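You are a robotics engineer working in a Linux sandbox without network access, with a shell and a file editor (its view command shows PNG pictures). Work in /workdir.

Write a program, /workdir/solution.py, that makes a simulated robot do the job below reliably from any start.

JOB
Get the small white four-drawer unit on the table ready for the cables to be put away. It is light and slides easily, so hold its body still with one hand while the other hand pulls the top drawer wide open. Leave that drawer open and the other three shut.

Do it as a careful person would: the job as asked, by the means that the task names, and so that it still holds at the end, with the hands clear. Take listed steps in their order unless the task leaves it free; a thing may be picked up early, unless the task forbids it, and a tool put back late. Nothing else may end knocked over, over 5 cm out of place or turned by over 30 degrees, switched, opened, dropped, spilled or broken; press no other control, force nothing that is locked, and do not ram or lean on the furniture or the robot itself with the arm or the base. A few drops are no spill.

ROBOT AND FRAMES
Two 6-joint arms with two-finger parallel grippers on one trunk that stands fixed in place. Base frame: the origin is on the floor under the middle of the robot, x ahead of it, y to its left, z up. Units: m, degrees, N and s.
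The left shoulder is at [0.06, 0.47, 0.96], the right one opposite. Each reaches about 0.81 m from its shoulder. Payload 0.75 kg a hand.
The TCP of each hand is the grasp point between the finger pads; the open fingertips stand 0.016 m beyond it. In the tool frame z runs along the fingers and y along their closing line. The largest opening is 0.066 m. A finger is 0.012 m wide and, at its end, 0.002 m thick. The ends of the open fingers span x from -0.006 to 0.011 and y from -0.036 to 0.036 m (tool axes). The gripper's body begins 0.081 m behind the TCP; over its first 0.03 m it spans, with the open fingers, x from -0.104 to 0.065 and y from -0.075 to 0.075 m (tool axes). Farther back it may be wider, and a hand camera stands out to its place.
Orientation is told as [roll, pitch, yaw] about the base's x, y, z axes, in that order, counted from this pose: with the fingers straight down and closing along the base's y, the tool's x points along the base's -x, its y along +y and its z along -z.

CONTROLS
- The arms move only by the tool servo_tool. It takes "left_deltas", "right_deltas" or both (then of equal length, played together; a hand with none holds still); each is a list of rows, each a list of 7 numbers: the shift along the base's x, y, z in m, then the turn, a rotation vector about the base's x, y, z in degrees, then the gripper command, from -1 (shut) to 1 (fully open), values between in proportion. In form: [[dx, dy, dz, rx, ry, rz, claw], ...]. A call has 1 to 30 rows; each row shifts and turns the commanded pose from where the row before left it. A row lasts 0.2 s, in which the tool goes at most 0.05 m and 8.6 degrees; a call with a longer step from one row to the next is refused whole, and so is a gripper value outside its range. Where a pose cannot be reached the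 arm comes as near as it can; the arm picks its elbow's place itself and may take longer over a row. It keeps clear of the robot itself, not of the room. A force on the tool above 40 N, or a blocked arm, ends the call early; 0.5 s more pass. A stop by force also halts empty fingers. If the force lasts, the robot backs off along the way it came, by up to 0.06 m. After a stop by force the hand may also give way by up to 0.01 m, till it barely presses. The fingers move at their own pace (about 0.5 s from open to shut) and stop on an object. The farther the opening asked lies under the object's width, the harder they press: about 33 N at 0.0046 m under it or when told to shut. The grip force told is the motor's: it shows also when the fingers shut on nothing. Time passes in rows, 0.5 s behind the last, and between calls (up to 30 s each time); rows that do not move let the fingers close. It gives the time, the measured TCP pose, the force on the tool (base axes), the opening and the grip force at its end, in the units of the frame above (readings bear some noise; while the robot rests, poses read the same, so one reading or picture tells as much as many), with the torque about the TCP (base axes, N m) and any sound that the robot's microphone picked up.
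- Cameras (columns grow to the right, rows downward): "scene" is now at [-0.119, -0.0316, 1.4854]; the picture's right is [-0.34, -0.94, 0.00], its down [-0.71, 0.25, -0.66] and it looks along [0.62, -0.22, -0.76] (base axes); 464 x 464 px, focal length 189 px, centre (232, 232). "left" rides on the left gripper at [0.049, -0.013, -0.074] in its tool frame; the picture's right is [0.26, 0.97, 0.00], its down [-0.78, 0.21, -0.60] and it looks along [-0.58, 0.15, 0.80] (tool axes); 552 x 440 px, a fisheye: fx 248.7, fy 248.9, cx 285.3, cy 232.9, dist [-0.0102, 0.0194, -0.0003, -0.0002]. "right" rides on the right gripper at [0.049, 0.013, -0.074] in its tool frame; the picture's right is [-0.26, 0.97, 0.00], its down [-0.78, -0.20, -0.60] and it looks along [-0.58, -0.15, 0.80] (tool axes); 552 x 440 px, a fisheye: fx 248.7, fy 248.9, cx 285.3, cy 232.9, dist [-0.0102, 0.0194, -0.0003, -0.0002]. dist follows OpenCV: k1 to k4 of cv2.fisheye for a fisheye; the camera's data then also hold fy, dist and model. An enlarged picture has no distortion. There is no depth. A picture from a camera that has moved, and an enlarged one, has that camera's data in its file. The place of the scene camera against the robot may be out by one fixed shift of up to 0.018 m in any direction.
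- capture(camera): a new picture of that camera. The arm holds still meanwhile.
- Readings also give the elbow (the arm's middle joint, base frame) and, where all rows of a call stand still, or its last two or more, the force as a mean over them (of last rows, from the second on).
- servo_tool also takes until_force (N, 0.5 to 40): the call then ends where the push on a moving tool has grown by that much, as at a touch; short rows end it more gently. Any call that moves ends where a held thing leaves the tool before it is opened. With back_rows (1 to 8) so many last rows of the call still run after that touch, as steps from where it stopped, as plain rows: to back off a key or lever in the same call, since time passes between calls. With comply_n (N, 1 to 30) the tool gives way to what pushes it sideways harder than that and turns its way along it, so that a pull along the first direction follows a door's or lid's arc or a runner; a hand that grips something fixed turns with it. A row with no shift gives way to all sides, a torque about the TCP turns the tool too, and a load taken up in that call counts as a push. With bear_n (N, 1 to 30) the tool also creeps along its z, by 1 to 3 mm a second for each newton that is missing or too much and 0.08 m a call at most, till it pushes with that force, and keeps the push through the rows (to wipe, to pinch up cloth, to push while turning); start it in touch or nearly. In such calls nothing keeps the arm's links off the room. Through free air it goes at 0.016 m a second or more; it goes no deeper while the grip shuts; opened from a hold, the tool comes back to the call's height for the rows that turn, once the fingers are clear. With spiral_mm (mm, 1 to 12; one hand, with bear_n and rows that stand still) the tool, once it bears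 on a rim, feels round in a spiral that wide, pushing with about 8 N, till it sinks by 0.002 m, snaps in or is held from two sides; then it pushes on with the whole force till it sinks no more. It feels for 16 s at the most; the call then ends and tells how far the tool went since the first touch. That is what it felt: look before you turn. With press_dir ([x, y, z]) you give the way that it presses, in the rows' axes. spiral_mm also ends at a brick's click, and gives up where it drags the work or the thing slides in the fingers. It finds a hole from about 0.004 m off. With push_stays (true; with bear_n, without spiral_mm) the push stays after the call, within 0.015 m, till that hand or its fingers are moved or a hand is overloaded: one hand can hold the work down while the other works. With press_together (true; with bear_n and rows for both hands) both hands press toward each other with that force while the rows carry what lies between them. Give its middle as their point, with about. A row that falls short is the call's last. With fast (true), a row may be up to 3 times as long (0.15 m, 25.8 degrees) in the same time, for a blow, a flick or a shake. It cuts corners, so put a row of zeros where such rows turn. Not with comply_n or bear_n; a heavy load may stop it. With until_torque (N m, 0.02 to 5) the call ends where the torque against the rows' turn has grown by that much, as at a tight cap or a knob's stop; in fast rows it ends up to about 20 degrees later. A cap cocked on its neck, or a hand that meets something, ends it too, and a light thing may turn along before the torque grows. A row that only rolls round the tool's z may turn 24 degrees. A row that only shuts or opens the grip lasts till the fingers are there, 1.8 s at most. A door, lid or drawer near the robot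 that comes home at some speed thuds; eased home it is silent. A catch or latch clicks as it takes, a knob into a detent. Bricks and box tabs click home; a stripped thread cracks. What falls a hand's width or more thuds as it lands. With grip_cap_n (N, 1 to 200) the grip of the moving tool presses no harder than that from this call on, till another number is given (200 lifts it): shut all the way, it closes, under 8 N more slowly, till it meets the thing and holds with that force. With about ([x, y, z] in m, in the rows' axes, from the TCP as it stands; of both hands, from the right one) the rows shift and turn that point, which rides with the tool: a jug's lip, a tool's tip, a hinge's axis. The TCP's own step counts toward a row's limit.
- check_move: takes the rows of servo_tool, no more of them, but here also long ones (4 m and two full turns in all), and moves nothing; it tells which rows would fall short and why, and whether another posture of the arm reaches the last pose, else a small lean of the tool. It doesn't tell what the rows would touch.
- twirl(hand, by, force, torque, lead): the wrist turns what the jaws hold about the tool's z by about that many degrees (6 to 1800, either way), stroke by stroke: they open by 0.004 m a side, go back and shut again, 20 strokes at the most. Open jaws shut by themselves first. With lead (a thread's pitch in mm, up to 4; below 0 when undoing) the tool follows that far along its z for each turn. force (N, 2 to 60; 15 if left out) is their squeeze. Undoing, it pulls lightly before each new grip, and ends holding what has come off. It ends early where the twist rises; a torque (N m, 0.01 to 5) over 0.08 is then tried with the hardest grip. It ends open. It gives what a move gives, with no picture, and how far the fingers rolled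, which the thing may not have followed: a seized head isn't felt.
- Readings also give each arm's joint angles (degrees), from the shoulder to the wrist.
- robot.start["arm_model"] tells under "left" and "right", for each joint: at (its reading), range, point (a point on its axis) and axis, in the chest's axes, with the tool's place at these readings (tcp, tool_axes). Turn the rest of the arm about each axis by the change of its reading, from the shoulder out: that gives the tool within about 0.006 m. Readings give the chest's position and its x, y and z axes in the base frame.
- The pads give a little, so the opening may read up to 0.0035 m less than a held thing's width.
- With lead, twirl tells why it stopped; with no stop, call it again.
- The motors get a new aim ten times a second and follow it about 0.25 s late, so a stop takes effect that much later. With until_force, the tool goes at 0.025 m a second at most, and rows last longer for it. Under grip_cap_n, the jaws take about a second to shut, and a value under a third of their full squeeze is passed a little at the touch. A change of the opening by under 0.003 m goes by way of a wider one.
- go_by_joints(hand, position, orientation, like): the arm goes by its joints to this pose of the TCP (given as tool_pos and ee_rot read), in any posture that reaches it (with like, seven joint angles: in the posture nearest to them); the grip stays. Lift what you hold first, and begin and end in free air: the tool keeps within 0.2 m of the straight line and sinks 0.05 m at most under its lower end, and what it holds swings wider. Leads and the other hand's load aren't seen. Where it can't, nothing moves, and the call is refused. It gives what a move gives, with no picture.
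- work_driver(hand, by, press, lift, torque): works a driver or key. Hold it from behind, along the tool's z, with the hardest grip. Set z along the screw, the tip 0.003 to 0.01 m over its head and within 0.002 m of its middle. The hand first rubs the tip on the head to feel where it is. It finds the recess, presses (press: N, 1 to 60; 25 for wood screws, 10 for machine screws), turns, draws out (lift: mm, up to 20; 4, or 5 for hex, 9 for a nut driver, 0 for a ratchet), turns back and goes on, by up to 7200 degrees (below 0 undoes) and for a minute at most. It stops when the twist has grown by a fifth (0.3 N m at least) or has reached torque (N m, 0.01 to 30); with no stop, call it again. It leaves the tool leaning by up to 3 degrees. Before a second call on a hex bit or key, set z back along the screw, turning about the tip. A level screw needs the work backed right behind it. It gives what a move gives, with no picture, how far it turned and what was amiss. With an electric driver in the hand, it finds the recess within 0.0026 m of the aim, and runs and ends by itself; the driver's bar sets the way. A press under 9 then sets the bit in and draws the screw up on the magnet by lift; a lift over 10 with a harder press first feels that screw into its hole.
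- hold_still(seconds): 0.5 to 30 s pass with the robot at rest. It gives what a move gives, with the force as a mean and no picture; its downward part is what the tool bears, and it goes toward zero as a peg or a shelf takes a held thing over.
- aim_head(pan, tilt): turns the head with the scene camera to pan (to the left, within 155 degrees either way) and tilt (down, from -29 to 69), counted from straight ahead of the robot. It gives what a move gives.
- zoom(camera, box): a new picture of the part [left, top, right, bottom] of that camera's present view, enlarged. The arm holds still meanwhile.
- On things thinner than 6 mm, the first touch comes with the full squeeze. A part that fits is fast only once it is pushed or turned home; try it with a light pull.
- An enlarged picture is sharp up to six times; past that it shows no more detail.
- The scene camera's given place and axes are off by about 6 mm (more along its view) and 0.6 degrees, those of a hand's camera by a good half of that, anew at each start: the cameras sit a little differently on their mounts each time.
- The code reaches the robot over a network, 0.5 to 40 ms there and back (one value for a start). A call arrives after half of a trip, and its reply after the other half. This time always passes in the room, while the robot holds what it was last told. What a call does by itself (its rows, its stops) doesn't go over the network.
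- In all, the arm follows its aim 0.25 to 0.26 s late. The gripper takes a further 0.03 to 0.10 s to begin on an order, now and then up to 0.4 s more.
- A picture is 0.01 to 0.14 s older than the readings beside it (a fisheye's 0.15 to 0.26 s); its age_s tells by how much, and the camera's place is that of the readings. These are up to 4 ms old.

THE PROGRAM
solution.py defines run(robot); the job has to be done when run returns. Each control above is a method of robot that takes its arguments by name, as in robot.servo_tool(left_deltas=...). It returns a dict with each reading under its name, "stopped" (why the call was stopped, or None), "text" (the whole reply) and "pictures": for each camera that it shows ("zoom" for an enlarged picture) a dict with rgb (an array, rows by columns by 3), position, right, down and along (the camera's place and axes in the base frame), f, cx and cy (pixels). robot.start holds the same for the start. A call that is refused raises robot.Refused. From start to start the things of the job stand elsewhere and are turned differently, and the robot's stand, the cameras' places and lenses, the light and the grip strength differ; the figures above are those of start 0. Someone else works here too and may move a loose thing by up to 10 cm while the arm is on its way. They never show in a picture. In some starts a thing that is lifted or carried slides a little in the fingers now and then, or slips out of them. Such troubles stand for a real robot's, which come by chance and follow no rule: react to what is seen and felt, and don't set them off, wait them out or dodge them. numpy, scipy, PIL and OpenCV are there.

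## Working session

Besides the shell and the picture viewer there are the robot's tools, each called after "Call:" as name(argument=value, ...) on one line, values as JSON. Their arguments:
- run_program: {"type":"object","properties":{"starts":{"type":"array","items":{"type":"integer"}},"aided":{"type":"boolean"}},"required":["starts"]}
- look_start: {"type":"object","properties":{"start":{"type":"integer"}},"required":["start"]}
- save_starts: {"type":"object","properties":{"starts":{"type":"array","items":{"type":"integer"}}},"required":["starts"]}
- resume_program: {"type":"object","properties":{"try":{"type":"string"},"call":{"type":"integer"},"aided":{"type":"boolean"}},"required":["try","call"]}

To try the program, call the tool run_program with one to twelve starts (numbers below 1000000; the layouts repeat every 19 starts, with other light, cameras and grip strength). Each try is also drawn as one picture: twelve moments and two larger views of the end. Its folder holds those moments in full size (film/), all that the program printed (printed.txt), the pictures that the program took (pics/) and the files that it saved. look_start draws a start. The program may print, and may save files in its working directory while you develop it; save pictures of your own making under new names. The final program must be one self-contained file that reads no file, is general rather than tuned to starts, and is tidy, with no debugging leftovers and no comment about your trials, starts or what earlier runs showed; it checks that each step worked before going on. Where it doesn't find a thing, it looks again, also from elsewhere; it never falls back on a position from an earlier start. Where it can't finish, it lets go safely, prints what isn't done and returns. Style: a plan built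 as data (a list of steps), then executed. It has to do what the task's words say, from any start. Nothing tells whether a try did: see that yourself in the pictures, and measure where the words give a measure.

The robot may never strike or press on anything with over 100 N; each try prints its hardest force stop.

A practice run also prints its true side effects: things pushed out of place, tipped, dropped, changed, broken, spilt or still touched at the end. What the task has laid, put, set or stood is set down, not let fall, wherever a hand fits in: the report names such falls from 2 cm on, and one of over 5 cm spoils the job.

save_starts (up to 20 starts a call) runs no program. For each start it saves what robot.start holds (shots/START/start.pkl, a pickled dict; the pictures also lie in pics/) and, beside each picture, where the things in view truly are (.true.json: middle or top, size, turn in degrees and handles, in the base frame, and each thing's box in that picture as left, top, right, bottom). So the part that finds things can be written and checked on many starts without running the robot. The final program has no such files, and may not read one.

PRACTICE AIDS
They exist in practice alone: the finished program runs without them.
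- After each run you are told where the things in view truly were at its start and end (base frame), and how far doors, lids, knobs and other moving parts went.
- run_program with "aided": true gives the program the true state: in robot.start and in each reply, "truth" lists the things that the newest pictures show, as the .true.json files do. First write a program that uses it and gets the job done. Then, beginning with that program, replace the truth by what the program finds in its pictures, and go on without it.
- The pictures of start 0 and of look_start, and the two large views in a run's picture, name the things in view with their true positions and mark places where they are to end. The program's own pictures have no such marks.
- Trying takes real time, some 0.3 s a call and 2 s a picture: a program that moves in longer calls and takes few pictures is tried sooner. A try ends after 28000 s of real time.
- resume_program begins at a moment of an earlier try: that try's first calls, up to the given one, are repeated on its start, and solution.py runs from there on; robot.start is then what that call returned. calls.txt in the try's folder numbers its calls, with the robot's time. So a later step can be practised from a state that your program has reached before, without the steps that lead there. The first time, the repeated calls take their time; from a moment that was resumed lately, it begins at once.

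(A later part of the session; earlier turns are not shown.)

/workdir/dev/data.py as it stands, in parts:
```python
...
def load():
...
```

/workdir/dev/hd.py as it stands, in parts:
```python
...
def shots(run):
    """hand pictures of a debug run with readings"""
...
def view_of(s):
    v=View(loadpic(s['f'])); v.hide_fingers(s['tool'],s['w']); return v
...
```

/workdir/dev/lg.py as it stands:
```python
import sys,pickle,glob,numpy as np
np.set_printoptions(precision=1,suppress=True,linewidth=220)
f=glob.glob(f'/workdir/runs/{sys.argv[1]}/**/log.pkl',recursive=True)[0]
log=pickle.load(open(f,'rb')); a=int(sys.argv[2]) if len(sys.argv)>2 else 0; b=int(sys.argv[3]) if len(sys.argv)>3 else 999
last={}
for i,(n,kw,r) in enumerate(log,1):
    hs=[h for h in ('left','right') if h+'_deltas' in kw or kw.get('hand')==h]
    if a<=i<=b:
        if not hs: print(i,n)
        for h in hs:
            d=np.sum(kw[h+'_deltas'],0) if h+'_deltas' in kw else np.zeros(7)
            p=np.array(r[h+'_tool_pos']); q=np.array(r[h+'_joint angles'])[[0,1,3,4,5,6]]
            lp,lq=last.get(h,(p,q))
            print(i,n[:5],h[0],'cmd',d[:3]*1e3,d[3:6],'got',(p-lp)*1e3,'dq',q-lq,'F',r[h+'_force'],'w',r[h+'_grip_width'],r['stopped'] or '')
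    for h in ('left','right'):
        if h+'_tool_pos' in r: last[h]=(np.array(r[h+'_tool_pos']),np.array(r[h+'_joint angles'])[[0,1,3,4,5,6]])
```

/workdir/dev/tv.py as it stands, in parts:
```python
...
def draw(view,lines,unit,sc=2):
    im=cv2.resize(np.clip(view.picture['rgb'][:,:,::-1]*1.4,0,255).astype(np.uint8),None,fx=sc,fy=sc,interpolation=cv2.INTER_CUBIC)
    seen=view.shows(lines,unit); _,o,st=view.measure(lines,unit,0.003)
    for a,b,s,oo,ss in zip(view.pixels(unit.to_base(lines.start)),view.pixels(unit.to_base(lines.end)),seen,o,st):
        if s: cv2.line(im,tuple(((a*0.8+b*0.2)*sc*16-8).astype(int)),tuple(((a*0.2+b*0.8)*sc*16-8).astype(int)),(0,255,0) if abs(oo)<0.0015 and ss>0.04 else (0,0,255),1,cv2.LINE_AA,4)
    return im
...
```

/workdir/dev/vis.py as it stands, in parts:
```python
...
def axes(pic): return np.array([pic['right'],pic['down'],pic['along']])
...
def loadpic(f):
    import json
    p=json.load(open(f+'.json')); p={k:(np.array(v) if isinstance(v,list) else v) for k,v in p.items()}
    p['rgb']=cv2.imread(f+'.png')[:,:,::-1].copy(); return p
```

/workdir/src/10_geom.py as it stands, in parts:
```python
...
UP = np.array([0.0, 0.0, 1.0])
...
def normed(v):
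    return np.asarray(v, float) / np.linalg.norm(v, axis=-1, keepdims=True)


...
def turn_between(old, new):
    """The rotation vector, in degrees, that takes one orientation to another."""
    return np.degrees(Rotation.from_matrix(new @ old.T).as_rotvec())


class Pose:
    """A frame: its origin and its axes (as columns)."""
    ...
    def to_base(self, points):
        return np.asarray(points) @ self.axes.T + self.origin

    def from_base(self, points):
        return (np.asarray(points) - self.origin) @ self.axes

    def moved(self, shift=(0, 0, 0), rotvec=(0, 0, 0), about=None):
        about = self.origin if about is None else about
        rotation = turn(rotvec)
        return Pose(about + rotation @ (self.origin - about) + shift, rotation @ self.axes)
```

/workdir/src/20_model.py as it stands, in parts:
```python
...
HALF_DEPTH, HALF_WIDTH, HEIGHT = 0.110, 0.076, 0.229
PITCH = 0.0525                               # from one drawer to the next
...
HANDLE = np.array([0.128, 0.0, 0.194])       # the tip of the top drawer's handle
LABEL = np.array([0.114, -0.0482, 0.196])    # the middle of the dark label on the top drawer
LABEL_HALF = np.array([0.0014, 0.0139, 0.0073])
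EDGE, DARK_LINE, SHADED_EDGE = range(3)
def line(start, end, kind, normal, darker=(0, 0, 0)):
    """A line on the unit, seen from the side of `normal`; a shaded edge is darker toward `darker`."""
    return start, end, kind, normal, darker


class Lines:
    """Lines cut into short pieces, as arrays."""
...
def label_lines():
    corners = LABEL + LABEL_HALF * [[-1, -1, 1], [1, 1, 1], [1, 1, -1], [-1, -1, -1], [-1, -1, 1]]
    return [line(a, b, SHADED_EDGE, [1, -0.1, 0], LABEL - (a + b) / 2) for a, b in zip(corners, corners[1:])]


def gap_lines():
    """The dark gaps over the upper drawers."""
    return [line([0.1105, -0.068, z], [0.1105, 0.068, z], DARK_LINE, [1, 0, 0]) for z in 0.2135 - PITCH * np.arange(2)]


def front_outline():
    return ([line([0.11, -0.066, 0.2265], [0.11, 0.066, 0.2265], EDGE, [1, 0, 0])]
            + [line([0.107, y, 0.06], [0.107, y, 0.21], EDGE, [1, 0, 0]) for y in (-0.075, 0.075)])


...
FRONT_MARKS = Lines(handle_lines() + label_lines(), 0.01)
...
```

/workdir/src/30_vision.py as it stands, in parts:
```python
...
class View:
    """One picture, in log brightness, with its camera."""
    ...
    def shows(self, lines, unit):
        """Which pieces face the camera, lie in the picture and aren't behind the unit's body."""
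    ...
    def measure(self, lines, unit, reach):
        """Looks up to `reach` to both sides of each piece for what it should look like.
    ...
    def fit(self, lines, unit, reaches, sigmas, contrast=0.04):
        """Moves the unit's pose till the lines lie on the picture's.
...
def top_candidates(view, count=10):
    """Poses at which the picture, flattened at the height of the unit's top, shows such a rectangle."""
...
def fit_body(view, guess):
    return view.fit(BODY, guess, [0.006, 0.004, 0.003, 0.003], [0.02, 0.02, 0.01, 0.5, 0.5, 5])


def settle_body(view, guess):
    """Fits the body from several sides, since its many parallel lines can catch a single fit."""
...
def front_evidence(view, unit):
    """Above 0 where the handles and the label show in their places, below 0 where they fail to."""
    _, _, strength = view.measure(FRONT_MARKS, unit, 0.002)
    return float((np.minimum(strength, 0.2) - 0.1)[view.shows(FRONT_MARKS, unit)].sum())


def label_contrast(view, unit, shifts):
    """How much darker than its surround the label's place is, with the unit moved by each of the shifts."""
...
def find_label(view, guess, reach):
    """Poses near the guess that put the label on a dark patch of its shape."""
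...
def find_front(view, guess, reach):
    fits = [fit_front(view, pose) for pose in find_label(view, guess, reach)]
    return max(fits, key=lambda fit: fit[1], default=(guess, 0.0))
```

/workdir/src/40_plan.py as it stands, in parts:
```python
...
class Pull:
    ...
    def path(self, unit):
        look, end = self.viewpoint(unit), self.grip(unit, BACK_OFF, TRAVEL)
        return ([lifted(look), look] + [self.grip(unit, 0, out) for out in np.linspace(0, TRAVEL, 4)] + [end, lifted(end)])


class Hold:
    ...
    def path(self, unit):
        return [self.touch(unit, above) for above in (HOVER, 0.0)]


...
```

View /workdir/dev/m.png

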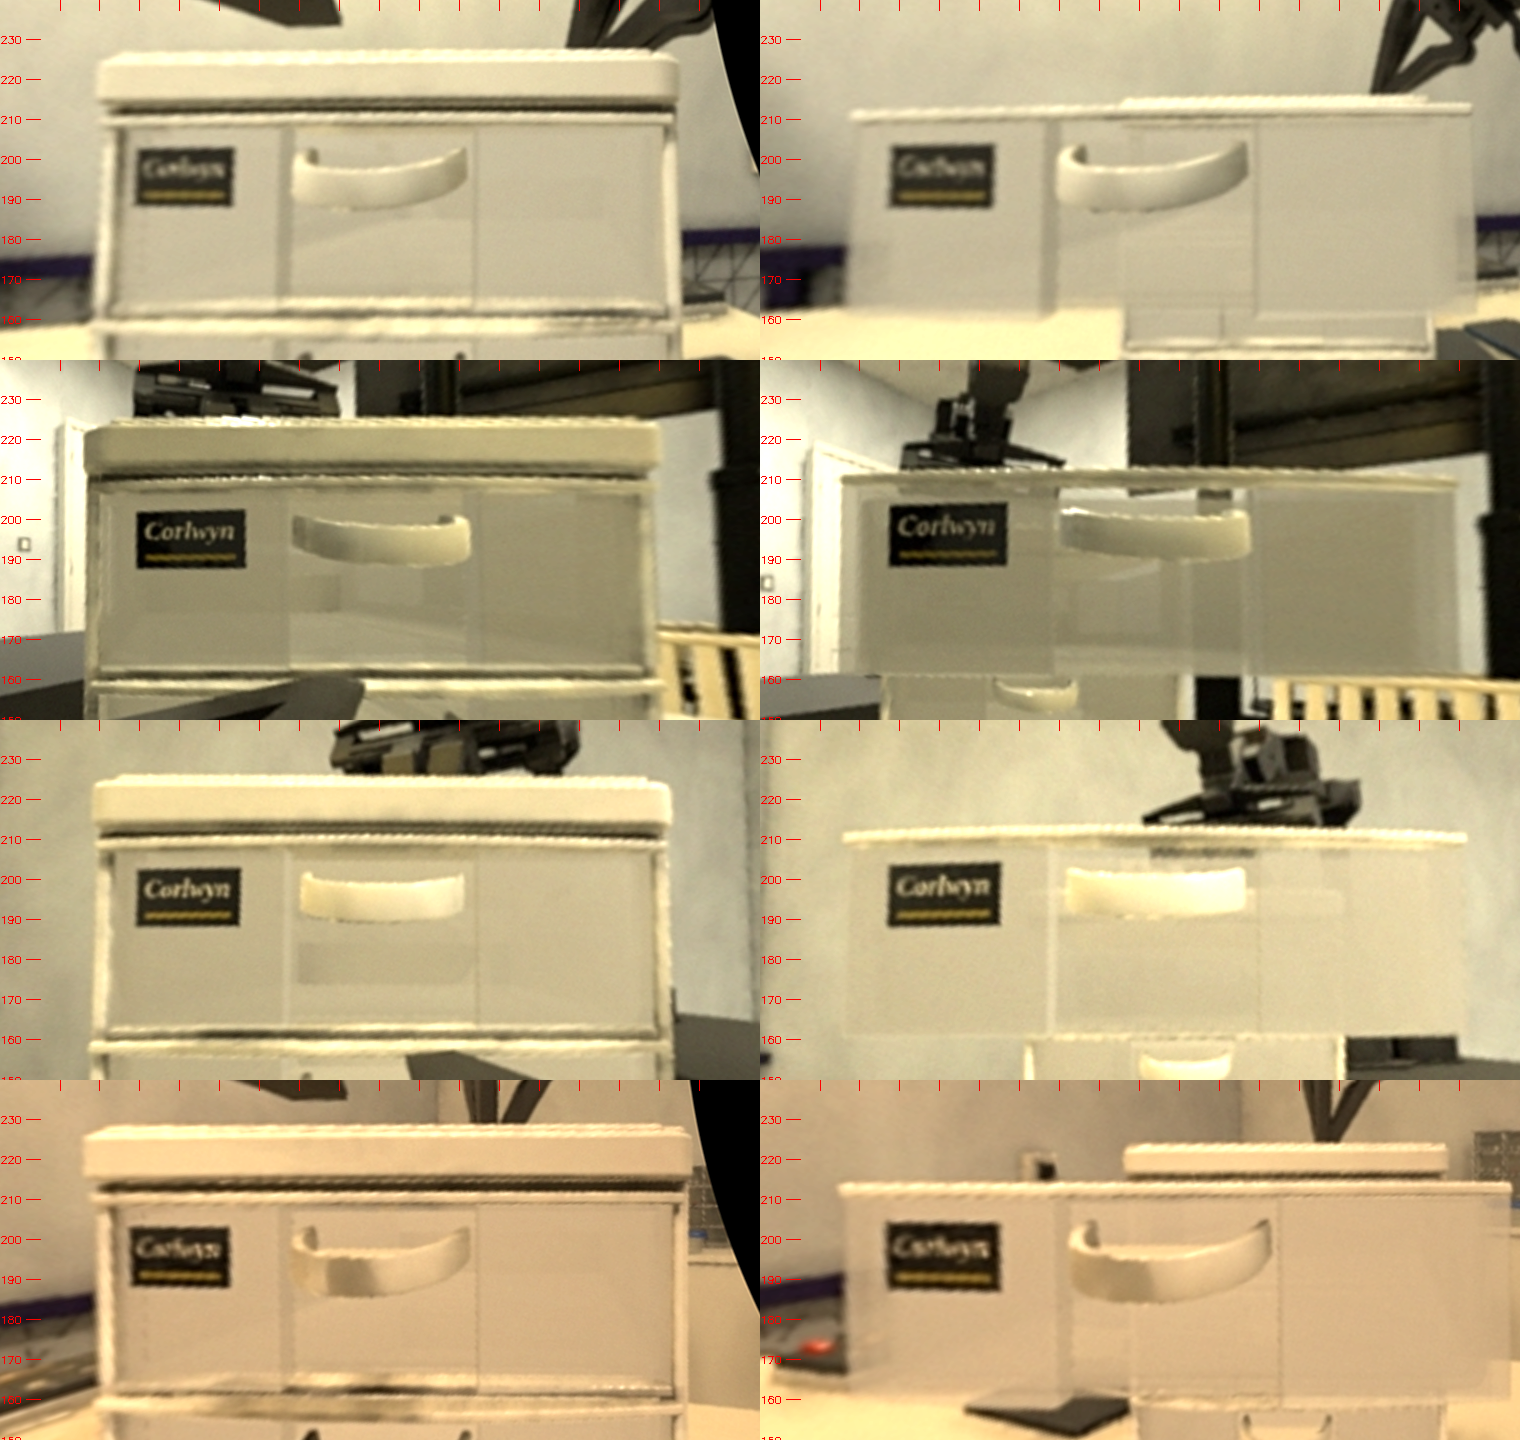

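```bash
cd /workdir && cat > dev/lba.py <<'E'
import sys; sys.path.insert(0,'dev')
from hd import *
from scipy.optimize import least_squares
from scipy.sparse import lil_matrix
np.set_printoptions(precision=2,suppress=True,linewidth=200)
runs=[f.split('/')[1] for f in sorted(glob.glob('runs/01[01]*/log.pkl'))]
P=[]
for run in runs:
    S=shots(run); u=S[0]['unit']
    for k,s in enumerate(S):
        if s['w']<0.06: break
        v=view_of(s); u,q=find_front(v,u,0.051 if k==0 else 0.021); P.append([run,k,v,u,q,u])
print(len(P),np.sort([p[4] for p in P]))
names=['lx','ly','lz','hx','hy','hz','g1x','g1z','g2x','g2z','tx','tz','sx','sy']
p0=np.array([.114,-.0482,.196,.0014,.0139,.0073,.1105,.2135,.1105,.161,.11,.2265,.107,.075])
sig=np.array([3,3,3,1.5,3,3,2,2,2,2,1,1,1,.3])*1e-3
def model(p):
    lab,half=p[:3],p[3:6]
    c=lab+half*[[-1,-1,1],[1,1,1],[1,1,-1],[-1,-1,-1],[-1,-1,1]]
    L=[(a,b,SHADED_EDGE,[1,-.1,0],lab-(a+b)/2,n) for a,b,n in zip(c,c[1:],(3,2,3,2))]
    L+=[([x,-.068,z],[x,.068,z],DARK_LINE,[1,0,0],(0,0,0),9) for x,z in (p[6:8],p[8:10])]
    L+=[([p[10],-.066,p[11]],[p[10],.066,p[11]],EDGE,[1,0,0],(0,0,0),9)]
    L+=[([p[12],y,.06],[p[12],y,.21],EDGE,[1,0,0],(0,0,0),10) for y in (-p[13],p[13])]
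    out=[];ids=[]
    for i,(a,b,k,n,d,m) in enumerate(L):
        cu=np.linspace(a,b,m+1); out+=[(x,y,k,n,d) for x,y in zip(cu,cu[1:])]; ids+=[i]*m
    return Lines(out,1),np.array(ids)
p=p0.copy()
for it in range(4):
    Ln,ids=model(p); J=np.stack([(model(p+1e-4*e)[0].middle-Ln.middle)/1e-4 for e in np.eye(len(p))],-1)
    H=np.diag(sig**-2.); g=-(p-p0)/sig**2; res=[]
    for e in P:
        v=e[2]; u,q=v.fit(Ln,e[3],[.003,.002],[.015]*3+[3]*3,contrast=.05); e[3]=u; e[4]=q
        ac,o,st=v.measure(Ln,u,.003); seen=v.shows(Ln,u)&(st>.05)
        w=seen/(1+(o/.001)**2)**2/.0006**2/5
        arm=u.to_base(Ln.middle)-u.to_base(HANDLE); A=np.c_[ac,np.cross(arm,ac)]; B=np.einsum('ni,nij->nj',ac@u.axes,J)
        AA=np.linalg.inv(A.T*w@A+np.diag([.02**-2]*3+[.05**-2]*3)); BA=B.T*w@A
        H+=B.T*w@B-BA@AA@BA.T; g+=B.T*w@o-BA@AA@(A.T*w@o)
        res.append([np.sqrt(np.mean(o[seen&(ids==i)]**2)) if (seen&(ids==i)).any() else np.nan for i in range(9)])
    print('rms',np.nanmedian(res,0)*1e3,'q',np.percentile([e[4] for e in P],[0,10,50]))
    p=p+np.linalg.solve(H,g); print(dict(zip(names,(p*1e3).round(1).tolist())))
print(np.sqrt(np.diag(np.linalg.inv(H)))*1e3)
for i,e in enumerate(P):
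    if i+1==len(P) or P[i+1][0]!=e[0]: print(e[0],e[1],'%.2f'%e[4],e[5].from_base(e[3].to_base(HANDLE))*1e3-HANDLE*1e3, turn_between(e[2].picture and shots(e[0])[0]['unit'].axes,e[3].axes))
E
python3 dev/lba.py
```

```text
82 [0.71 0.75 0.75 0.77 0.78 0.8  0.8  0.81 0.84 0.85 0.85 0.85 0.87 0.87 0.88 0.88 0.88 0.88 0.88 0.88 0.89 0.89 0.89 0.9  0.9  0.9  0.9  0.9  0.9  0.9  0.9  0.9  0.9  0.91 0.91 0.91 0.92 0.92 0.92
 0.92 0.92 0.92 0.92 0.92 0.92 0.93 0.93 0.94 0.94 0.94 0.94 0.94 0.94 0.94 0.94 0.94 0.94 0.94 0.95 0.96 0.96 0.96 0.96 0.96 0.96 0.96 0.96 0.96 0.96 0.96 0.96 0.98 0.98 0.98 0.98 0.98 0.98 0.98
 0.98 1.   1.   1.  ]
rms [0.33 0.28 0.   1.02 0.55 0.23 1.07 0.96 0.75] q [0.71 0.82 0.91]
{'lx': 113.9, 'ly': -47.9, 'lz': 195.9, 'hx': 1.4, 'hy': 13.7, 'hz': 7.1, 'g1x': 112.2, 'g1z': 213.3, 'g2x': 111.1, 'g2z': 161.3, 'tx': 109.9, 'tz': 226.5, 'sx': 106.7, 'sy': 75.0}
rms [0.33 0.   0.   0.63 0.52 0.23 1.03 0.87 0.75] q [0.77 0.85 0.93]
{'lx': 113.9, 'ly': -47.7, 'lz': 195.9, 'hx': 1.4, 'hy': 13.5, 'hz': 7.1, 'g1x': 112.9, 'g1z': 213.3, 'g2x': 111.1, 'g2z': 161.4, 'tx': 109.6, 'tz': 226.5, 'sx': 106.7, 'sy': 75.0}
rms [0.23 0.   0.   0.4  0.52 0.23 0.98 0.83 0.81] q [0.77 0.84 0.92]
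{'lx': 114.0, 'ly': -47.6, 'lz': 195.8, 'hx': 1.5, 'hy': 13.4, 'hz': 7.1, 'g1x': 113.6, 'g1z': 213.2, 'g2x': 111.2, 'g2z': 161.4, 'tx': 109.4, 'tz': 226.5, 'sx': 106.7, 'sy': 75.0}
rms [0.28 0.   0.   0.28 0.46 0.23 0.84 0.75 0.8 ] q [0.77 0.83 0.92]
{'lx': 114.1, 'ly': -47.5, 'lz': 195.8, 'hx': 1.5, 'hy': 13.4, 'hz': 7.1, 'g1x': 114.2, 'g1z': 213.1, 'g2x': 111.3, 'g2z': 161.4, 'tx': 109.1, 'tz': 226.5, 'sx': 106.8, 'sy': 75.0}
[0.83 0.25 0.75 0.4  0.13 0.07 0.93 0.75 0.96 0.79 0.8  0.75 0.73 0.28]
010_start1 4 0.96 [-0.08  0.52  0.26] [-1.09  1.27 -1.29]
010_start13 4 0.90 [ 0.41 -0.07  0.01] [-0.33 -0.56  1.41]
010_start16 4 0.98 [ 0.12 -1.1   0.84] [-1.47  2.35  0.67]
010_start3 5 0.91 [ 0.29 -1.33  0.24] [-0.72  2.73 -3.39]
010_start4 4 0.86 [ 0.53 -0.07 -0.45] [ 1.61 -0.35  1.43]
010_start7 4 0.94 [ 0.32  0.05 -0.15] [-2.68 -2.43 -2.59]
011_start21 4 0.87 [ 0.76  0.76 -0.23] [-1.11 -5.66 -0.27]
011_start22 5 0.94 [ 0.42 -1.47  0.25] [-0.46  2.92 -3.08]
011_start23 4 0.88 [ 0.48 -0.21 -1.21] [ 1.42 -0.23  1.95]
011_start24 1 0.94 [ 2.07 -0.46  0.04] [-0.39  1.76 -5.68]
011_start25 5 0.88 [ 1.52  0.45 -0.04] [-0.56  1.09  1.48]
011_start26 4 0.92 [ 0.15  0.9  -0.51] [-4.92 -2.62 -1.97]
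011_start28 5 0.90 [ 0.31 -0.17 -0.47] [ 4.38  1.73 -3.71]
011_start32 4 0.90 [ 0.34 -0.15 -0.03] [-0.32 -1.03  1.52]
011_start35 5 0.92 [-0.7  -0.28  0.97] [-0.95  3.96  0.9 ]
011_start36 4 1.00 [ 0.8  -0.38  0.17] [-2.58  1.72 -1.79]
```

```bash
cd /workdir && python3 - <<'E'
import re
s=open('src/20_model.py').read()
s=s.replace("LABEL = np.array([0.114, -0.0482, 0.196])    #","LABEL = np.array([0.114, -0.0475, 0.1958])   #").replace("[0.0014, 0.0139, 0.0073]","[0.0015, 0.0133, 0.0071]")
s=s.replace("""    return [line([0.1105, -0.068, z], [0.1105, 0.068, z], DARK_LINE, [1, 0, 0]) for z in 0.2135 - PITCH * np.arange(2)]""",
"""    return [line([x, -0.068, z], [x, 0.068, z], DARK_LINE, [1, 0, 0]) for x, z in ((0.1135, 0.2132), (0.1113, 0.1614))]""")
s=s.replace("line([0.11, -0.066, 0.2265], [0.11, 0.066, 0.2265]","line([0.1093, -0.066, 0.2265], [0.1093, 0.066, 0.2265]")
open('src/20_model.py','w').write(s)
E
cat > dev/t4.py <<'E'
import sys; sys.path.insert(0,'dev')
from hd import *
np.set_printoptions(precision=1,suppress=True,linewidth=200)
runs=[f.split('/')[1] for f in sorted(glob.glob('runs/01[01]*/log.pkl'))]
ys=np.linspace(-.066,.066,7); xs=0.117-1.17*ys**2
def curve(dx,z,kind,darker=(0,0,0)): 
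    P=np.c_[xs+dx,ys,0*ys+z]; return [line(a,b,kind,[1,0,0],darker) for a,b in zip(P,P[1:])]
DRAWER=Lines(label_lines()+curve(.001,.2085,SHADED_EDGE,-UP)+curve(.001,.2125,EDGE)+curve(0,.1625,EDGE),0.008)
ims=[]
for run in runs:
    S=shots(run); u=S[0]['unit']; qs=[]
    if len(S)<6: continue
    for k,s in enumerate(S):
        if s['w']<0.06: break
        v=view_of(s); u,q=find_front(v,u,0.051 if k==0 else 0.021); qs.append(q)
    lo=find_label(v,u,0.015)[0]
    a,b,c=S[k+1],S[-2],S[-1]
    exp=u.moved(b['tool'].origin-a['tool'].origin); v2=view_of(c); l2=find_label(v2,exp,0.021)[0]
    d2,q2=v2.fit(DRAWER,l2,[.004,.003,.002],[.015]*3+[2]*3,contrast=.05)
    d=lambda x,y:(y.from_base(x.to_base(HANDLE))-HANDLE)*1e3
    print(run,'%.2f'%min(qs),'shut label',d(lo,u),'open label',d(l2,exp),'drawer',d(d2,exp),turn_between(exp.axes,d2.axes)@exp.axes,'%.2f'%q2)
    ims.append(draw(v2,DRAWER,d2,1.5)[:520,160:660])
cv2.imwrite('dev/m.png',np.vstack([np.hstack(ims[i:i+4]) for i in (6,10)]))
E
python3 dev/t4.py
```

```text
010_start1 0.90 shut label [7.5 0.7 0.2] open label [ 5.5  1.4 -2.1] drawer [-3.2  0.2 -2.5] [0.3 0.2 0.5] 0.82
010_start13 0.86 shut label [5.7 1.7 0.7] open label [4.  2.1 1.7] drawer [-2.9  0.4  0.6] [0.1 0.1 0.1] 0.84Traceback (most recent call last):
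  File "/workdir/dev/t4.py", line 18, in <module>
    exp=u.moved(b['tool'].origin-a['tool'].origin); v2=view_of(c); l2=find_label(v2,exp,0.021)[0]
                                                                      ~~~~~~~~~~~~~~~~~~~~~~~~^^^
IndexError: list index out of range
```

```bash
cd /workdir && sed -i 's/l2=find_label(v2,exp,0.021)\[0\]/l2=(find_label(v2,exp,0.021)+[exp])[0]/' dev/t4.py && python3 dev/t4.py; cat runs/010_start16/printed.txt; python3 dev/lg.py 010_start16 | tail -22
```

```text
010_start1 0.90 shut label [7.5 0.7 0.2] open label [ 5.5  1.4 -2.1] drawer [-3.2  0.2 -2.5] [0.3 0.2 0.5] 0.82
010_start13 0.86 shut label [5.7 1.7 0.7] open label [4.  2.1 1.7] drawer [-2.9  0.4  0.6] [0.1 0.1 0.1] 0.84
010_start16 0.88 shut label [6.8 1.1 0.6] open label [-0.  0. -0.] drawer [0.5 1.  1.2] [-0.3 -0.  -0.2] 0.75
010_start3 0.86 shut label [-4.6 -2.4 -0.2] open label [ 0. -0. -0.] drawer [-3.8 -1.1 -0.2] [-0.2  0.1  0.3] 0.69
010_start4 0.80 shut label [-5.5  0.8  0.4] open label [-0.  0. -0.] drawer [-0.9  2.7 -0.5] [-1.2 -0.1  0.4] 0.94
010_start7 0.88 shut label [-3.4 -0.9 -0.2] open label [-4.3 -3.1 -1.9] drawer [-4.3 -2.7 -1.8] [ 0.3 -0.2  0.5] 0.90
011_start21 0.94 shut label [-9.2 -5.9 -1.1] open label [-11.3  -5.6  -1.6] drawer [-18.  -10.3  -2.7] [0.8 0.1 0.2] 0.59
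011_start22 0.92 shut label [-3.6 -1.9 -0.5] open label [-5.6 -2.4 -0.9] drawer [-4.6 -1.9  0.4] [ 1.  -0.2  0. ] 0.78
011_start23 0.87 shut label [ 1.1 -0.3 -0.8] open label [ 0.8 -0.  -1.1] drawer [-7.7  0.5  0.1] [-0.7  0.1  0.5] 0.92
011_start25 0.91 shut label [-2.3  0.   0.4] open label [-10.4   0.4   2. ] drawer [-7.5  0.4  0.4] [-1.3  0.   0.4] 0.81
011_start26 0.89 shut label [-6.6 -2.5  0.3] open label [-8.6 -3.3  0.9] drawer [-6.  -1.4  0.1] [-0.3  0.1  1. ] 0.84
011_start28 0.87 shut label [ 2.2 -0.9 -1. ] open label [-1.4  0.4  0.2] drawer [-10.9   0.4   1.1] [0.1 0.  1.2] 0.84
011_start32 0.85 shut label [5.6 1.7 0.7] open label [ 0.   1.3 -0.3] drawer [-7.2 -0.2 -2. ] [-0.4  0.3  0. ] 0.73
011_start35 0.79 shut label [-5.   0.1 -0.5] open label [-2.6  0.5 -0.5] drawer [1.3 0.5 0.9] [ 0.6 -0.3  0.1] 0.80
011_start36 0.83 shut label [-8.5 -7.3 -0.7] open label [-3.2 -2.4 -0.5] drawer [-2.5 -1.9 -0.3] [ 0.   0.1 -0.1] 0.69
unit [0.393 0.067] 179.0 0.92 left -35 -1 (0, 0) 40
seen [-61.   4. 133.] [275.  60. 944.] [-2.  1. -0.] 0.81
seen [-62.   4. 134.] [276.  60. 944.] [-2.  1. -0.] 0.85
hold 3 [6.7, 10.1, 15.2] 12
seen [-65.   4. 133.] [277.  63. 944.] [-2.  1. -1.] 0.85
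seen [11. -0. 73.] [278.  63. 944.] [-2. -1. -1.] 0.92
seen [ 8. -2. 38.] [280.  64. 944.] [-2.  0. -1.] 0.94
miss [ 1.3 -2.4 -2.1]
grip 0.0092 [ 4. -8.  4.]
hold 2 [3.8, 6.9, 16.7] None
SETBACK the holding hand doesn't press on the unit's top
20 capture
21 servo l cmd [96.  27.9  5. ] [-2.5  1.7 -0.4] got [93.9 25.4 -3. ] dq [-20.   -3.2   8.5 -20.    4.4  10. ] F [-1.5, -9.8, -12.3] w 0.0663 
22 hold_still
23 capture
24 servo l cmd [ 28.9 -25.8  -9. ] [ 1.3 -2.5 -0.7] got [ 28.2 -21.8  -2.1] dq [-6.4  3.6 -4.8 -7.   0.9 -0.6] F [-2.6, 9.8, 5.4] w 0.0663 
25 hold_still
26 capture
27 servo l cmd [0. 0. 0.] [0. 0. 0.] got [ 0.3 -1.5  0.5] dq [-0.3  0.   0.  -0.7  0.   0. ] F [-2.3, 3.8, 4.5] w 0.0269 
28 servo l cmd [ 21.7 -12.8   0.7] [0.3 1.4 0.7] got [ 20.3 -10.5  -0.1] dq [-3.5  0.3 -3.2 -2.   4.  -1. ] F [-4.1, 9.9, 4.5] w 0.0269 
29 hold_still
30 capture
31 servo l cmd [0. 0. 0.] [0. 0. 0.] got [ 0.  -1.4  2. ] dq [ 0.  -0.1 -0.2 -0.1  0.1 -1.1] F [-4.0, 8.4, 4.3] w 0.0092 
32 hold_still
33 capture
34 servo l cmd [0. 0. 0.] [0. 0. 0.] got [ 1.4  1.6 -1.5] dq [ 0.   0.1 -0.1  0.8  0.1  0.4] F [-1.2, 10.9, 6.7] w 0.0267 
35 servo l cmd [-42.5  33.9   9. ] [-1.4 -0.1  0.1] got [-41.6  30.2   0.1] dq [ 8.1 -3.   7.5  7.2 -5.1  1.8] F [1.9, -11.1, -11.5] w 0.0267 
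36 servo l cmd [ -0.9   0.7 221.9] [-0.6  0.2 -0.4] got [ -2.4  -2.1 218.4] dq [  0.4 -36.7 -15.2  21.6  25.9 -49.4] F [-0.7, -1.5, -10.0] w 0.0267 
37 go_by l cmd [0. 0. 0.] [0. 0. 0.] got [ 70.5 340.  -30.4] dq [-82.1  -0.5 -32.9 -72.9 158.2 -23. ] F [0.6, -1.2, -9.8] w 0.0267 
38 servo r cmd [-21.8 -33.6  26.9] [-0.9  0.5 -0. ] got [-21.6 -33.3   0.4] dq [ 0.  -6.4  8.4 -0.3  1.8  0.2] F [9.3, 11.8, 7.0] w 0.0 
39 servo r cmd [ -76.8 -473.1  127.9] [-21.5  41.  -54.3] got [ -81.6 -473.6  133.4] dq [-53.1 -40.2  12.5   1.1  72.1   3.3] F [-9.3, -1.3, -9.0] w 0.0 
40 capture
41 zoom
```

View /workdir/dev/m.png

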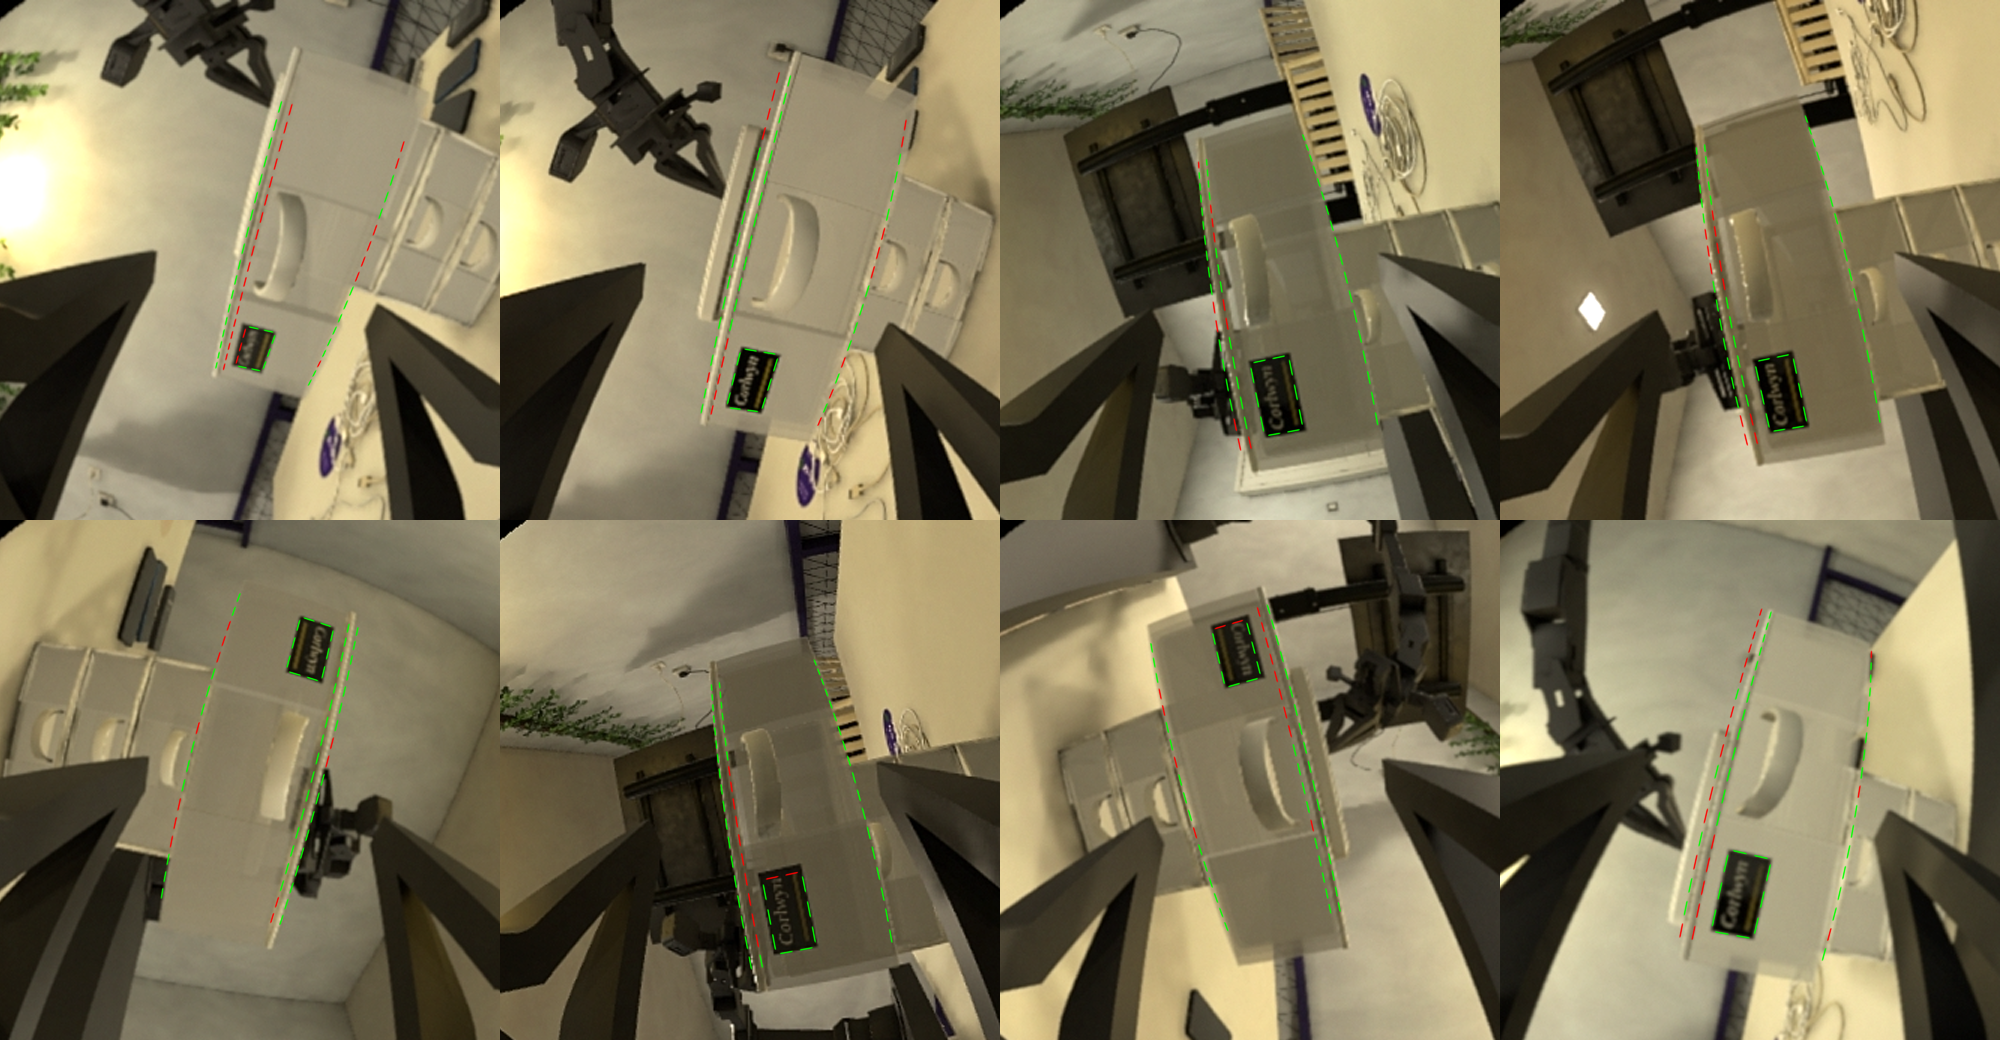

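```bash
cd /workdir && cat > dev/t5.py <<'E'
import sys; sys.path.insert(0,'dev')
from hd import *
np.set_printoptions(precision=2,suppress=True,linewidth=200)
runs=[f.split('/')[1] for f in sorted(glob.glob('runs/01[01]*/log.pkl'))]
rng=np.random.default_rng(0); bad=[]; good=[]; part=[]
for run in runs:
    S=shots(run); u=S[0]['unit']; v=view_of(S[0]); t,q=find_front(v,u,0.051)
    for k in range(12):
        a=rng.uniform(0,6.28); r=rng.uniform(0.0,0.13); g=u.moved([r*np.cos(a),r*np.sin(a),0],UP*rng.normal(0,5))
        f,q=find_front(v,g,0.051); e=np.linalg.norm(f.to_base(HANDLE)-t.to_base(HANDLE))
        (good if e<0.006 else part if e<0.03 else bad).append((q,r,e))
good,bad,part=map(np.array,(good,bad,part))
print(len(good),np.sort(good[:,0])[:20]); print(len(bad),bad[np.argsort(-bad[:,0])[:8]].tolist(), np.sort(bad[:,1])[:10]); print(part[np.argsort(-part[:,0])].T)
E
time python3 dev/t5.py
cat > dev/t6.py <<'E'
import sys; sys.path.insert(0,'dev')
from hd import *
np.set_printoptions(precision=1,suppress=True,linewidth=200)
for f in sorted(glob.glob('runs/011*/log.pkl')):
    run=f.split('/')[1]; Z=sorted(glob.glob(f'runs/{run}/pics/*zoom.png')); u=shots(run)[0]['unit']
    v=View(loadpic(Z[1][:-4])); a,qa=settle_body(v,u); v2=View(loadpic(Z[-1][:-4])); b,qb=settle_body(v2,a); c,qc=fit_body(v2,a)
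    w=View(loadpic(Z[0][:-4])); 
    d,qd=max((fit_body(v2,g) for g in top_candidates(v2)),key=lambda f:f[1]); d,qd=settle_body(v2,d)
    print(run,'%.2f %.2f %.2f %.2f'%(qa,qb,qc,qd),a.from_base(b.to_base(UP*HEIGHT))*1e3-UP*HEIGHT*1e3,'%.1f'%turn_between(a.axes,b.axes)[2],a.from_base(d.to_base(UP*HEIGHT))*1e3-UP*HEIGHT*1e3,'ev %.2f %.2f | %.2f %.2f'%tuple(front_evidence(x,y.moved(rotvec=UP*r)) for x,y in ((v,a),(v2,b)) for r in (0,180)))
E
python3 dev/t6.py
```

```text
93 [0.73 0.8  0.81 0.81 0.81 0.83 0.83 0.83 0.83 0.84 0.84 0.85 0.85 0.86 0.86 0.86 0.86 0.86 0.86 0.86]
89 [[0.6346153846153846, 0.10411921475911917, 0.048457826321763826], [0.5961538461538461, 0.1139429500053915, 0.0498722337514461], [0.5849056603773585, 0.1233626777419095, 0.05166965492014049], [0.5769230769230769, 0.12631206305708484, 0.04268976996975765], [0.5576923076923077, 0.09853363030633566, 0.05545065869248773], [0.5483870967741935, 0.09050796379344936, 0.10759238925185462], [0.5471698113207547, 0.11227321173192485, 0.04821912320344403], [0.54, 0.06577644242847386, 0.047419008086041686]] [0.04 0.04 0.05 0.05 0.06 0.06 0.07 0.07 0.07 0.07]
[[0.94 0.94 0.9  0.9  0.9  0.83 0.78 0.76 0.72 0.71]
 [0.07 0.03 0.03 0.07 0.07 0.02 0.03 0.05 0.01 0.01]
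 [0.01 0.01 0.01 0.01 0.01 0.01 0.01 0.01 0.01 0.01]]
011_start21 0.79 0.72 0.53 0.71 [2.8 1.1 4.3] -1.6 [-14.5  -5.9  -7.3] ev -0.50 0.00 | -2.15 0.00
011_start22 0.96 0.81 0.69 0.82 [7.7 2.1 3.8] -1.0 [-0.3  0.8 -0.3] ev -0.84 0.00 | -2.01 0.00
011_start23 0.90 0.87 0.87 0.87 [ 0.4 -0.8  0.4] -0.1 [ 0.3 -1.   0.5] ev 0.00 -1.15 | 0.00 -2.06
011_start24 0.83 0.79 0.79 0.80 [ 2.7 -0.   0.1] 0.2 [ 2.5 -0.   0.1] ev -1.28 0.00 | -2.01 0.00
011_start25 0.79 0.90 0.79 0.90 [ -5.7 -11.9  18.8] -0.8 [ -5.7 -11.9  18.8] ev -0.19 -1.37 | 0.05 -1.27
011_start26 0.76 0.77 0.75 0.77 [-0.4  1.9  1.1] 0.0 [-0.4  1.9  1.1] ev -0.27 -1.37 | -0.28 -1.99
011_start28 0.67 0.61 0.58 0.78 [  8.2  13.8 -11.5] 0.6 [21.1 -0.2  0.3] ev -0.30 -1.21 | -0.29 -1.02
011_start32 0.82 0.79 0.78 0.78 [ -7.7  18.2 -13.8] 0.6 [ -7.7  18.5 -14.1] ev 1.58 -0.16 | -1.31 -0.30
011_start35 0.98 0.85 0.85 0.85 [ 0.3 -0.9  0.4] 0.5 [ 0.9 -0.7  0.9] ev 1.52 0.00 | -2.18 0.00
011_start36 0.92 0.91 0.87 0.93 [ 1.2 -0.3  0.6] 0.1 [ 1.6 -0.2  0.7] ev 1.42 -0.08 | -1.54 -0.12
real	1m43.878s
user	1m29.148s
sys	0m8.711s
```

```bash
cd /workdir && cat dev/data.py; python3 dev/tv.py | head -32
```

```text
import pickle,glob,re,numpy as np
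def load():
    D={}
    for f in sorted(glob.glob('/workdir/runs/00[56]_start*/**/data.pkl',recursive=True)):
        s=int(re.search(r'start(\d+)',f).group(1)); d=pickle.load(open(f,'rb'))
        u=[t for t in d['truth'] if t['name']=='mini drawer unit'][0]
        d['xy']=np.array(u['centre'][:2]); d['dir']=(u['yaw']-90+180)%360-180
        D[s]=d
    return dict(sorted(D.items()))
0 rank 0 q 0.88 other 0.27 near 0.96 [ 3.3 -3.4  1. ] dyaw -0.1 ev -0.25 -1.68 t 5.1 8.1
1 rank 0 q 0.42 other 0.24 near 0.90 [ -7.8 -13.3 -10.5] dyaw 0.1 ev -0.07 -0.84 t 5.4 9.8
2 rank 0 q 0.62 other 0.37 near 0.74 [ 13.7  -9.9 -18.1] dyaw -2.0 ev 0.42 0.00 t 5.4 9.5
3 rank 0 q 0.79 other 0.30 near 0.81 [-25.3  -7.   11.5] dyaw -0.7 ev -1.52 0.00 t 5.4 8.4
4 rank 0 q 0.80 other 0.52 near 0.87 [ 2.2 -9.5 -3.9] dyaw 0.3 ev 0.00 -1.27 t 5.3 8.2
5 rank 0 q 0.61 other 0.38 near 0.84 [ 24.3  -0.7 -10.8] dyaw -0.2 ev -1.51 0.00 t 5.4 9.6
6 rank 0 q 0.88 other 0.60 near 0.96 [ 5.  10.1  4.4] dyaw -0.8 ev -0.04 -1.77 t 5.6 9.7
7 rank 0 q 0.72 other 0.61 near 0.75 [-3.  26.2 -2.1] dyaw 0.7 ev -0.27 -1.67 t 5.8 9.1
8 rank 1 q 0.84 other 0.38 near 0.89 [10.3  8.6 -5.2] dyaw 0.9 ev -0.05 -1.77 t 5.9 8.9
9 rank 0 q 0.85 other 0.37 near 0.92 [ 1.8  8.2 10.6] dyaw -0.1 ev -0.29 -1.48 t 5.5 8.4
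10 rank 0 q 0.80 other 0.40 near 0.90 [-8.2 -8.4  3.1] dyaw 0.5 ev -0.11 -0.67 t 5.6 9.9
11 rank 0 q 0.57 other 0.40 near 0.80 [ 20.7  -8.6 -16.6] dyaw -1.4 ev -0.74 0.00 t 5.0 9.0
12 rank 0 q 0.87 other 0.39 near 0.89 [-17.7   1.5   4.3] dyaw 0.3 ev -0.28 -1.84 t 5.2 7.9
13 rank 0 q 0.68 other 0.26 near 0.82 [ 7.7 -2.  -9.8] dyaw 0.3 ev 1.46 -0.15 t 4.9 7.4
14 rank 0 q 0.72 other 0.50 near 0.77 [  3.6 -15.5  -5.2] dyaw 0.0 ev 0.58 -0.96 t 5.1 8.8
15 rank 0 q 0.68 other 0.50 near 0.73 [-12.8   0.1  -8. ] dyaw -0.2 ev 0.83 0.00 t 5.0 8.4
16 rank 0 q 0.60 other 0.31 near 0.97 [-7.8  8.5 -9.6] dyaw 0.1 ev 2.05 0.00 t 4.9 6.7
17 rank 0 q 0.86 other 0.31 near 0.91 [ 3.2 -7.4 -5.9] dyaw 0.9 ev 1.21 -0.13 t 4.5 6.7
18 rank 0 q 0.77 other 0.61 near 0.98 [ 20.3 -10.5  -9.2] dyaw 0.4 ev -0.19 0.00 t 4.9 8.5
19 rank 0 q 0.93 other 0.30 near 0.97 [-9.1  8.5  3.1] dyaw -0.0 ev -0.23 -1.79 t 4.7 8.4
27 rank 0 q 0.74 other 0.28 near 0.87 [-6.6  3.   4.2] dyaw -0.1 ev -0.18 -1.80 t 5.6 7.8
(0, 0.0, 0.0764, 0.229) 184 off 0.00 str 0.172 ok 0.94
(0, 0.1094, 0.0, 0.229) 159 off 0.40 str 0.160 ok 0.81
(1, 0.1002, 0.0, 0.2275) 151 off 0.40 str 0.192 ok 0.94
(1, 0.0, 0.069, 0.2275) 168 off 0.00 str 0.292 ok 0.83
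(2, 0.0, 0.0756, 0.2234) 144 off 0.00 str 0.224 ok 0.89
(0, 0.0, 0.0756, 0.214) 144 off 0.00 str 0.123 ok 0.71
(2, 0.0, 0.0756, 0.171) 108 off 0.80 str 0.158 ok 0.92
(2, 0.0, 0.0756, 0.1185) 108 off 0.00 str 0.099 ok 0.77
(2, 0.0, 0.0756, 0.066) 108 off 0.00 str 0.095 ok 0.76
(2, 0.0, 0.0756, 0.0135) 108 off 0.00 str 0.242 ok 0.88
(0, 0.0877, 0.0756, 0.0) 252 off 0.00 str 0.138 ok 0.75
```

```bash
cd /workdir && cat > dev/t7.py <<'E'
import sys; sys.path.insert(0,'dev')
from hd import *
np.set_printoptions(precision=1,suppress=True,linewidth=200)
D=load(); F=pickle.load(open('dev/F.pkl','rb'))
items=[(s,View(D[s]['near']),Pose(*F[s])) for s in D]
for f in sorted(glob.glob('runs/01[01]*/log.pkl')):
    run=f.split('/')[1]; Z=sorted(glob.glob(f'runs/{run}/pics/*zoom.png')); u=shots(run)[0]['unit']
    v=View(loadpic(Z[1][:-4])); items.append((run,v,settle_body(v,u)[0]))
st=np.linspace(-.006,.006,7); sh=np.stack(np.meshgrid([0],st,st),-1).reshape(-1,3)
for s,v,u in items:
    o=[]
    for e in (u,u.moved(rotvec=u.axes[:,2]*180)):
        face=normed(e.from_base(v.camera.origin)-LABEL)[0]
        _,_,g=v.measure(FRONT_MARKS,e,.002); seen=v.shows(FRONT_MARKS,e)
        o.append('face %5.2f lab %5.2f n %2d str %.2f ev %5.2f'%(face,label_contrast(v,e,sh@e.axes.T).max(),seen.sum(),np.mean(np.minimum(g[seen],.2)) if seen.any() else 0,front_evidence(v,e)))
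    print('%-12s'%s,' | '.join(o))
E
python3 dev/t7.py
```

```text
0            face -0.41 lab  0.03 n  4 str 0.04 ev -0.25 | face  0.10 lab -0.02 n 20 str 0.02 ev -1.68
1            face -0.18 lab  0.05 n 12 str 0.09 ev -0.07 | face -0.12 lab -0.00 n 17 str 0.05 ev -0.84
2            face  0.58 lab  0.79 n 28 str 0.12 ev  0.42 | face -0.75 lab -0.03 n  0 str 0.00 ev  0.00
3            face  0.61 lab  0.02 n 28 str 0.05 ev -1.52 | face -0.78 lab -0.03 n  0 str 0.00 ev  0.00
4            face -0.59 lab -0.01 n  0 str 0.00 ev  0.00 | face  0.34 lab  0.05 n 28 str 0.05 ev -1.27
5            face  0.40 lab  0.42 n 28 str 0.05 ev -1.51 | face -0.55 lab -0.00 n  0 str 0.00 ev  0.00
6            face -0.53 lab  0.01 n  3 str 0.09 ev -0.04 | face  0.24 lab  0.00 n 28 str 0.04 ev -1.77
7            face -0.35 lab  0.07 n  3 str 0.01 ev -0.27 | face  0.10 lab -0.02 n 28 str 0.04 ev -1.67
8            face -0.27 lab  0.05 n  5 str 0.09 ev -0.05 | face -0.00 lab -0.00 n 20 str 0.01 ev -1.77
9            face -0.40 lab  0.10 n  3 str 0.00 ev -0.29 | face  0.14 lab  0.01 n 20 str 0.03 ev -1.48
10           face -0.16 lab  0.00 n  9 str 0.09 ev -0.11 | face -0.16 lab  0.00 n 12 str 0.04 ev -0.67
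11           face  0.56 lab  0.77 n 28 str 0.07 ev -0.74 | face -0.74 lab -0.01 n  0 str 0.00 ev  0.00
12           face -0.30 lab  0.08 n  5 str 0.04 ev -0.28 | face -0.01 lab -0.03 n 20 str 0.01 ev -1.84
13           face  0.14 lab  0.06 n 28 str 0.15 ev  1.46 | face -0.39 lab  0.04 n  3 str 0.05 ev -0.15
14           face -0.16 lab -0.00 n 11 str 0.15 ev  0.58 | face -0.10 lab  0.01 n 20 str 0.05 ev -0.96
15           face  0.62 lab  0.16 n 28 str 0.13 ev  0.83 | face -0.77 lab -0.03 n  0 str 0.00 ev  0.00
16           face  0.57 lab  0.99 n 28 str 0.17 ev  2.05 | face -0.75 lab -0.00 n  0 str 0.00 ev  0.00
17           face  0.25 lab  0.10 n 28 str 0.14 ev  1.21 | face -0.52 lab  0.00 n  3 str 0.06 ev -0.13
18           face  0.67 lab  0.29 n 28 str 0.09 ev -0.19 | face -0.80 lab  0.00 n  0 str 0.00 ev  0.00
19           face -0.40 lab  0.03 n  5 str 0.05 ev -0.23 | face  0.08 lab -0.01 n 20 str 0.01 ev -1.79
27           face -0.29 lab  0.06 n  5 str 0.06 ev -0.18 | face  0.01 lab  0.00 n 20 str 0.01 ev -1.80
010_start1   face -0.18 lab  0.04 n 12 str 0.09 ev -0.09 | face -0.12 lab -0.01 n 17 str 0.05 ev -0.92
010_start13  face  0.14 lab  0.07 n 28 str 0.17 ev  1.85 | face -0.39 lab  0.05 n  3 str 0.04 ev -0.17
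010_start16  face  0.57 lab  1.02 n 28 str 0.17 ev  1.99 | face -0.75 lab -0.00 n  0 str 0.00 ev  0.00
010_start3   face  0.62 lab  0.77 n 28 str 0.15 ev  1.50 | face -0.77 lab -0.00 n  0 str 0.00 ev  0.00
010_start4   face -0.59 lab -0.01 n  0 str 0.00 ev  0.00 | face  0.33 lab  0.02 n 28 str 0.04 ev -1.61
010_start7   face -0.33 lab  0.00 n  4 str 0.00 ev -0.39 | face  0.08 lab -0.03 n 28 str 0.01 ev -2.59
011_start21  face  0.58 lab  0.07 n 28 str 0.08 ev -0.50 | face -0.76 lab -0.01 n  0 str 0.00 ev  0.00
011_start22  face  0.65 lab  0.99 n 28 str 0.07 ev -0.84 | face -0.80 lab -0.00 n  0 str 0.00 ev  0.00
011_start23  face -0.58 lab  0.03 n  0 str 0.00 ev  0.00 | face  0.32 lab  0.04 n 28 str 0.04 ev -1.56
011_start24  face  0.41 lab  0.41 n 28 str 0.05 ev -1.28 | face -0.56 lab -0.00 n  0 str 0.00 ev  0.00
011_start25  face -0.53 lab -0.00 n  2 str 0.00 ev -0.19 | face  0.25 lab -0.00 n 28 str 0.05 ev -1.49
011_start26  face -0.34 lab  0.05 n  3 str 0.01 ev -0.27 | face  0.09 lab  0.02 n 28 str 0.03 ev -2.01
011_start28  face -0.39 lab  0.03 n  3 str 0.00 ev -0.30 | face  0.14 lab -0.00 n 20 str 0.03 ev -1.33
011_start32  face  0.15 lab  0.04 n 28 str 0.16 ev  1.58 | face -0.40 lab  0.05 n  3 str 0.04 ev -0.17
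011_start35  face  0.57 lab  1.11 n 28 str 0.15 ev  1.52 | face -0.75 lab -0.00 n  0 str 0.00 ev  0.00
011_start36  face  0.22 lab  0.11 n 28 str 0.15 ev  1.42 | face -0.50 lab  0.00 n  3 str 0.04 ev -0.18
```

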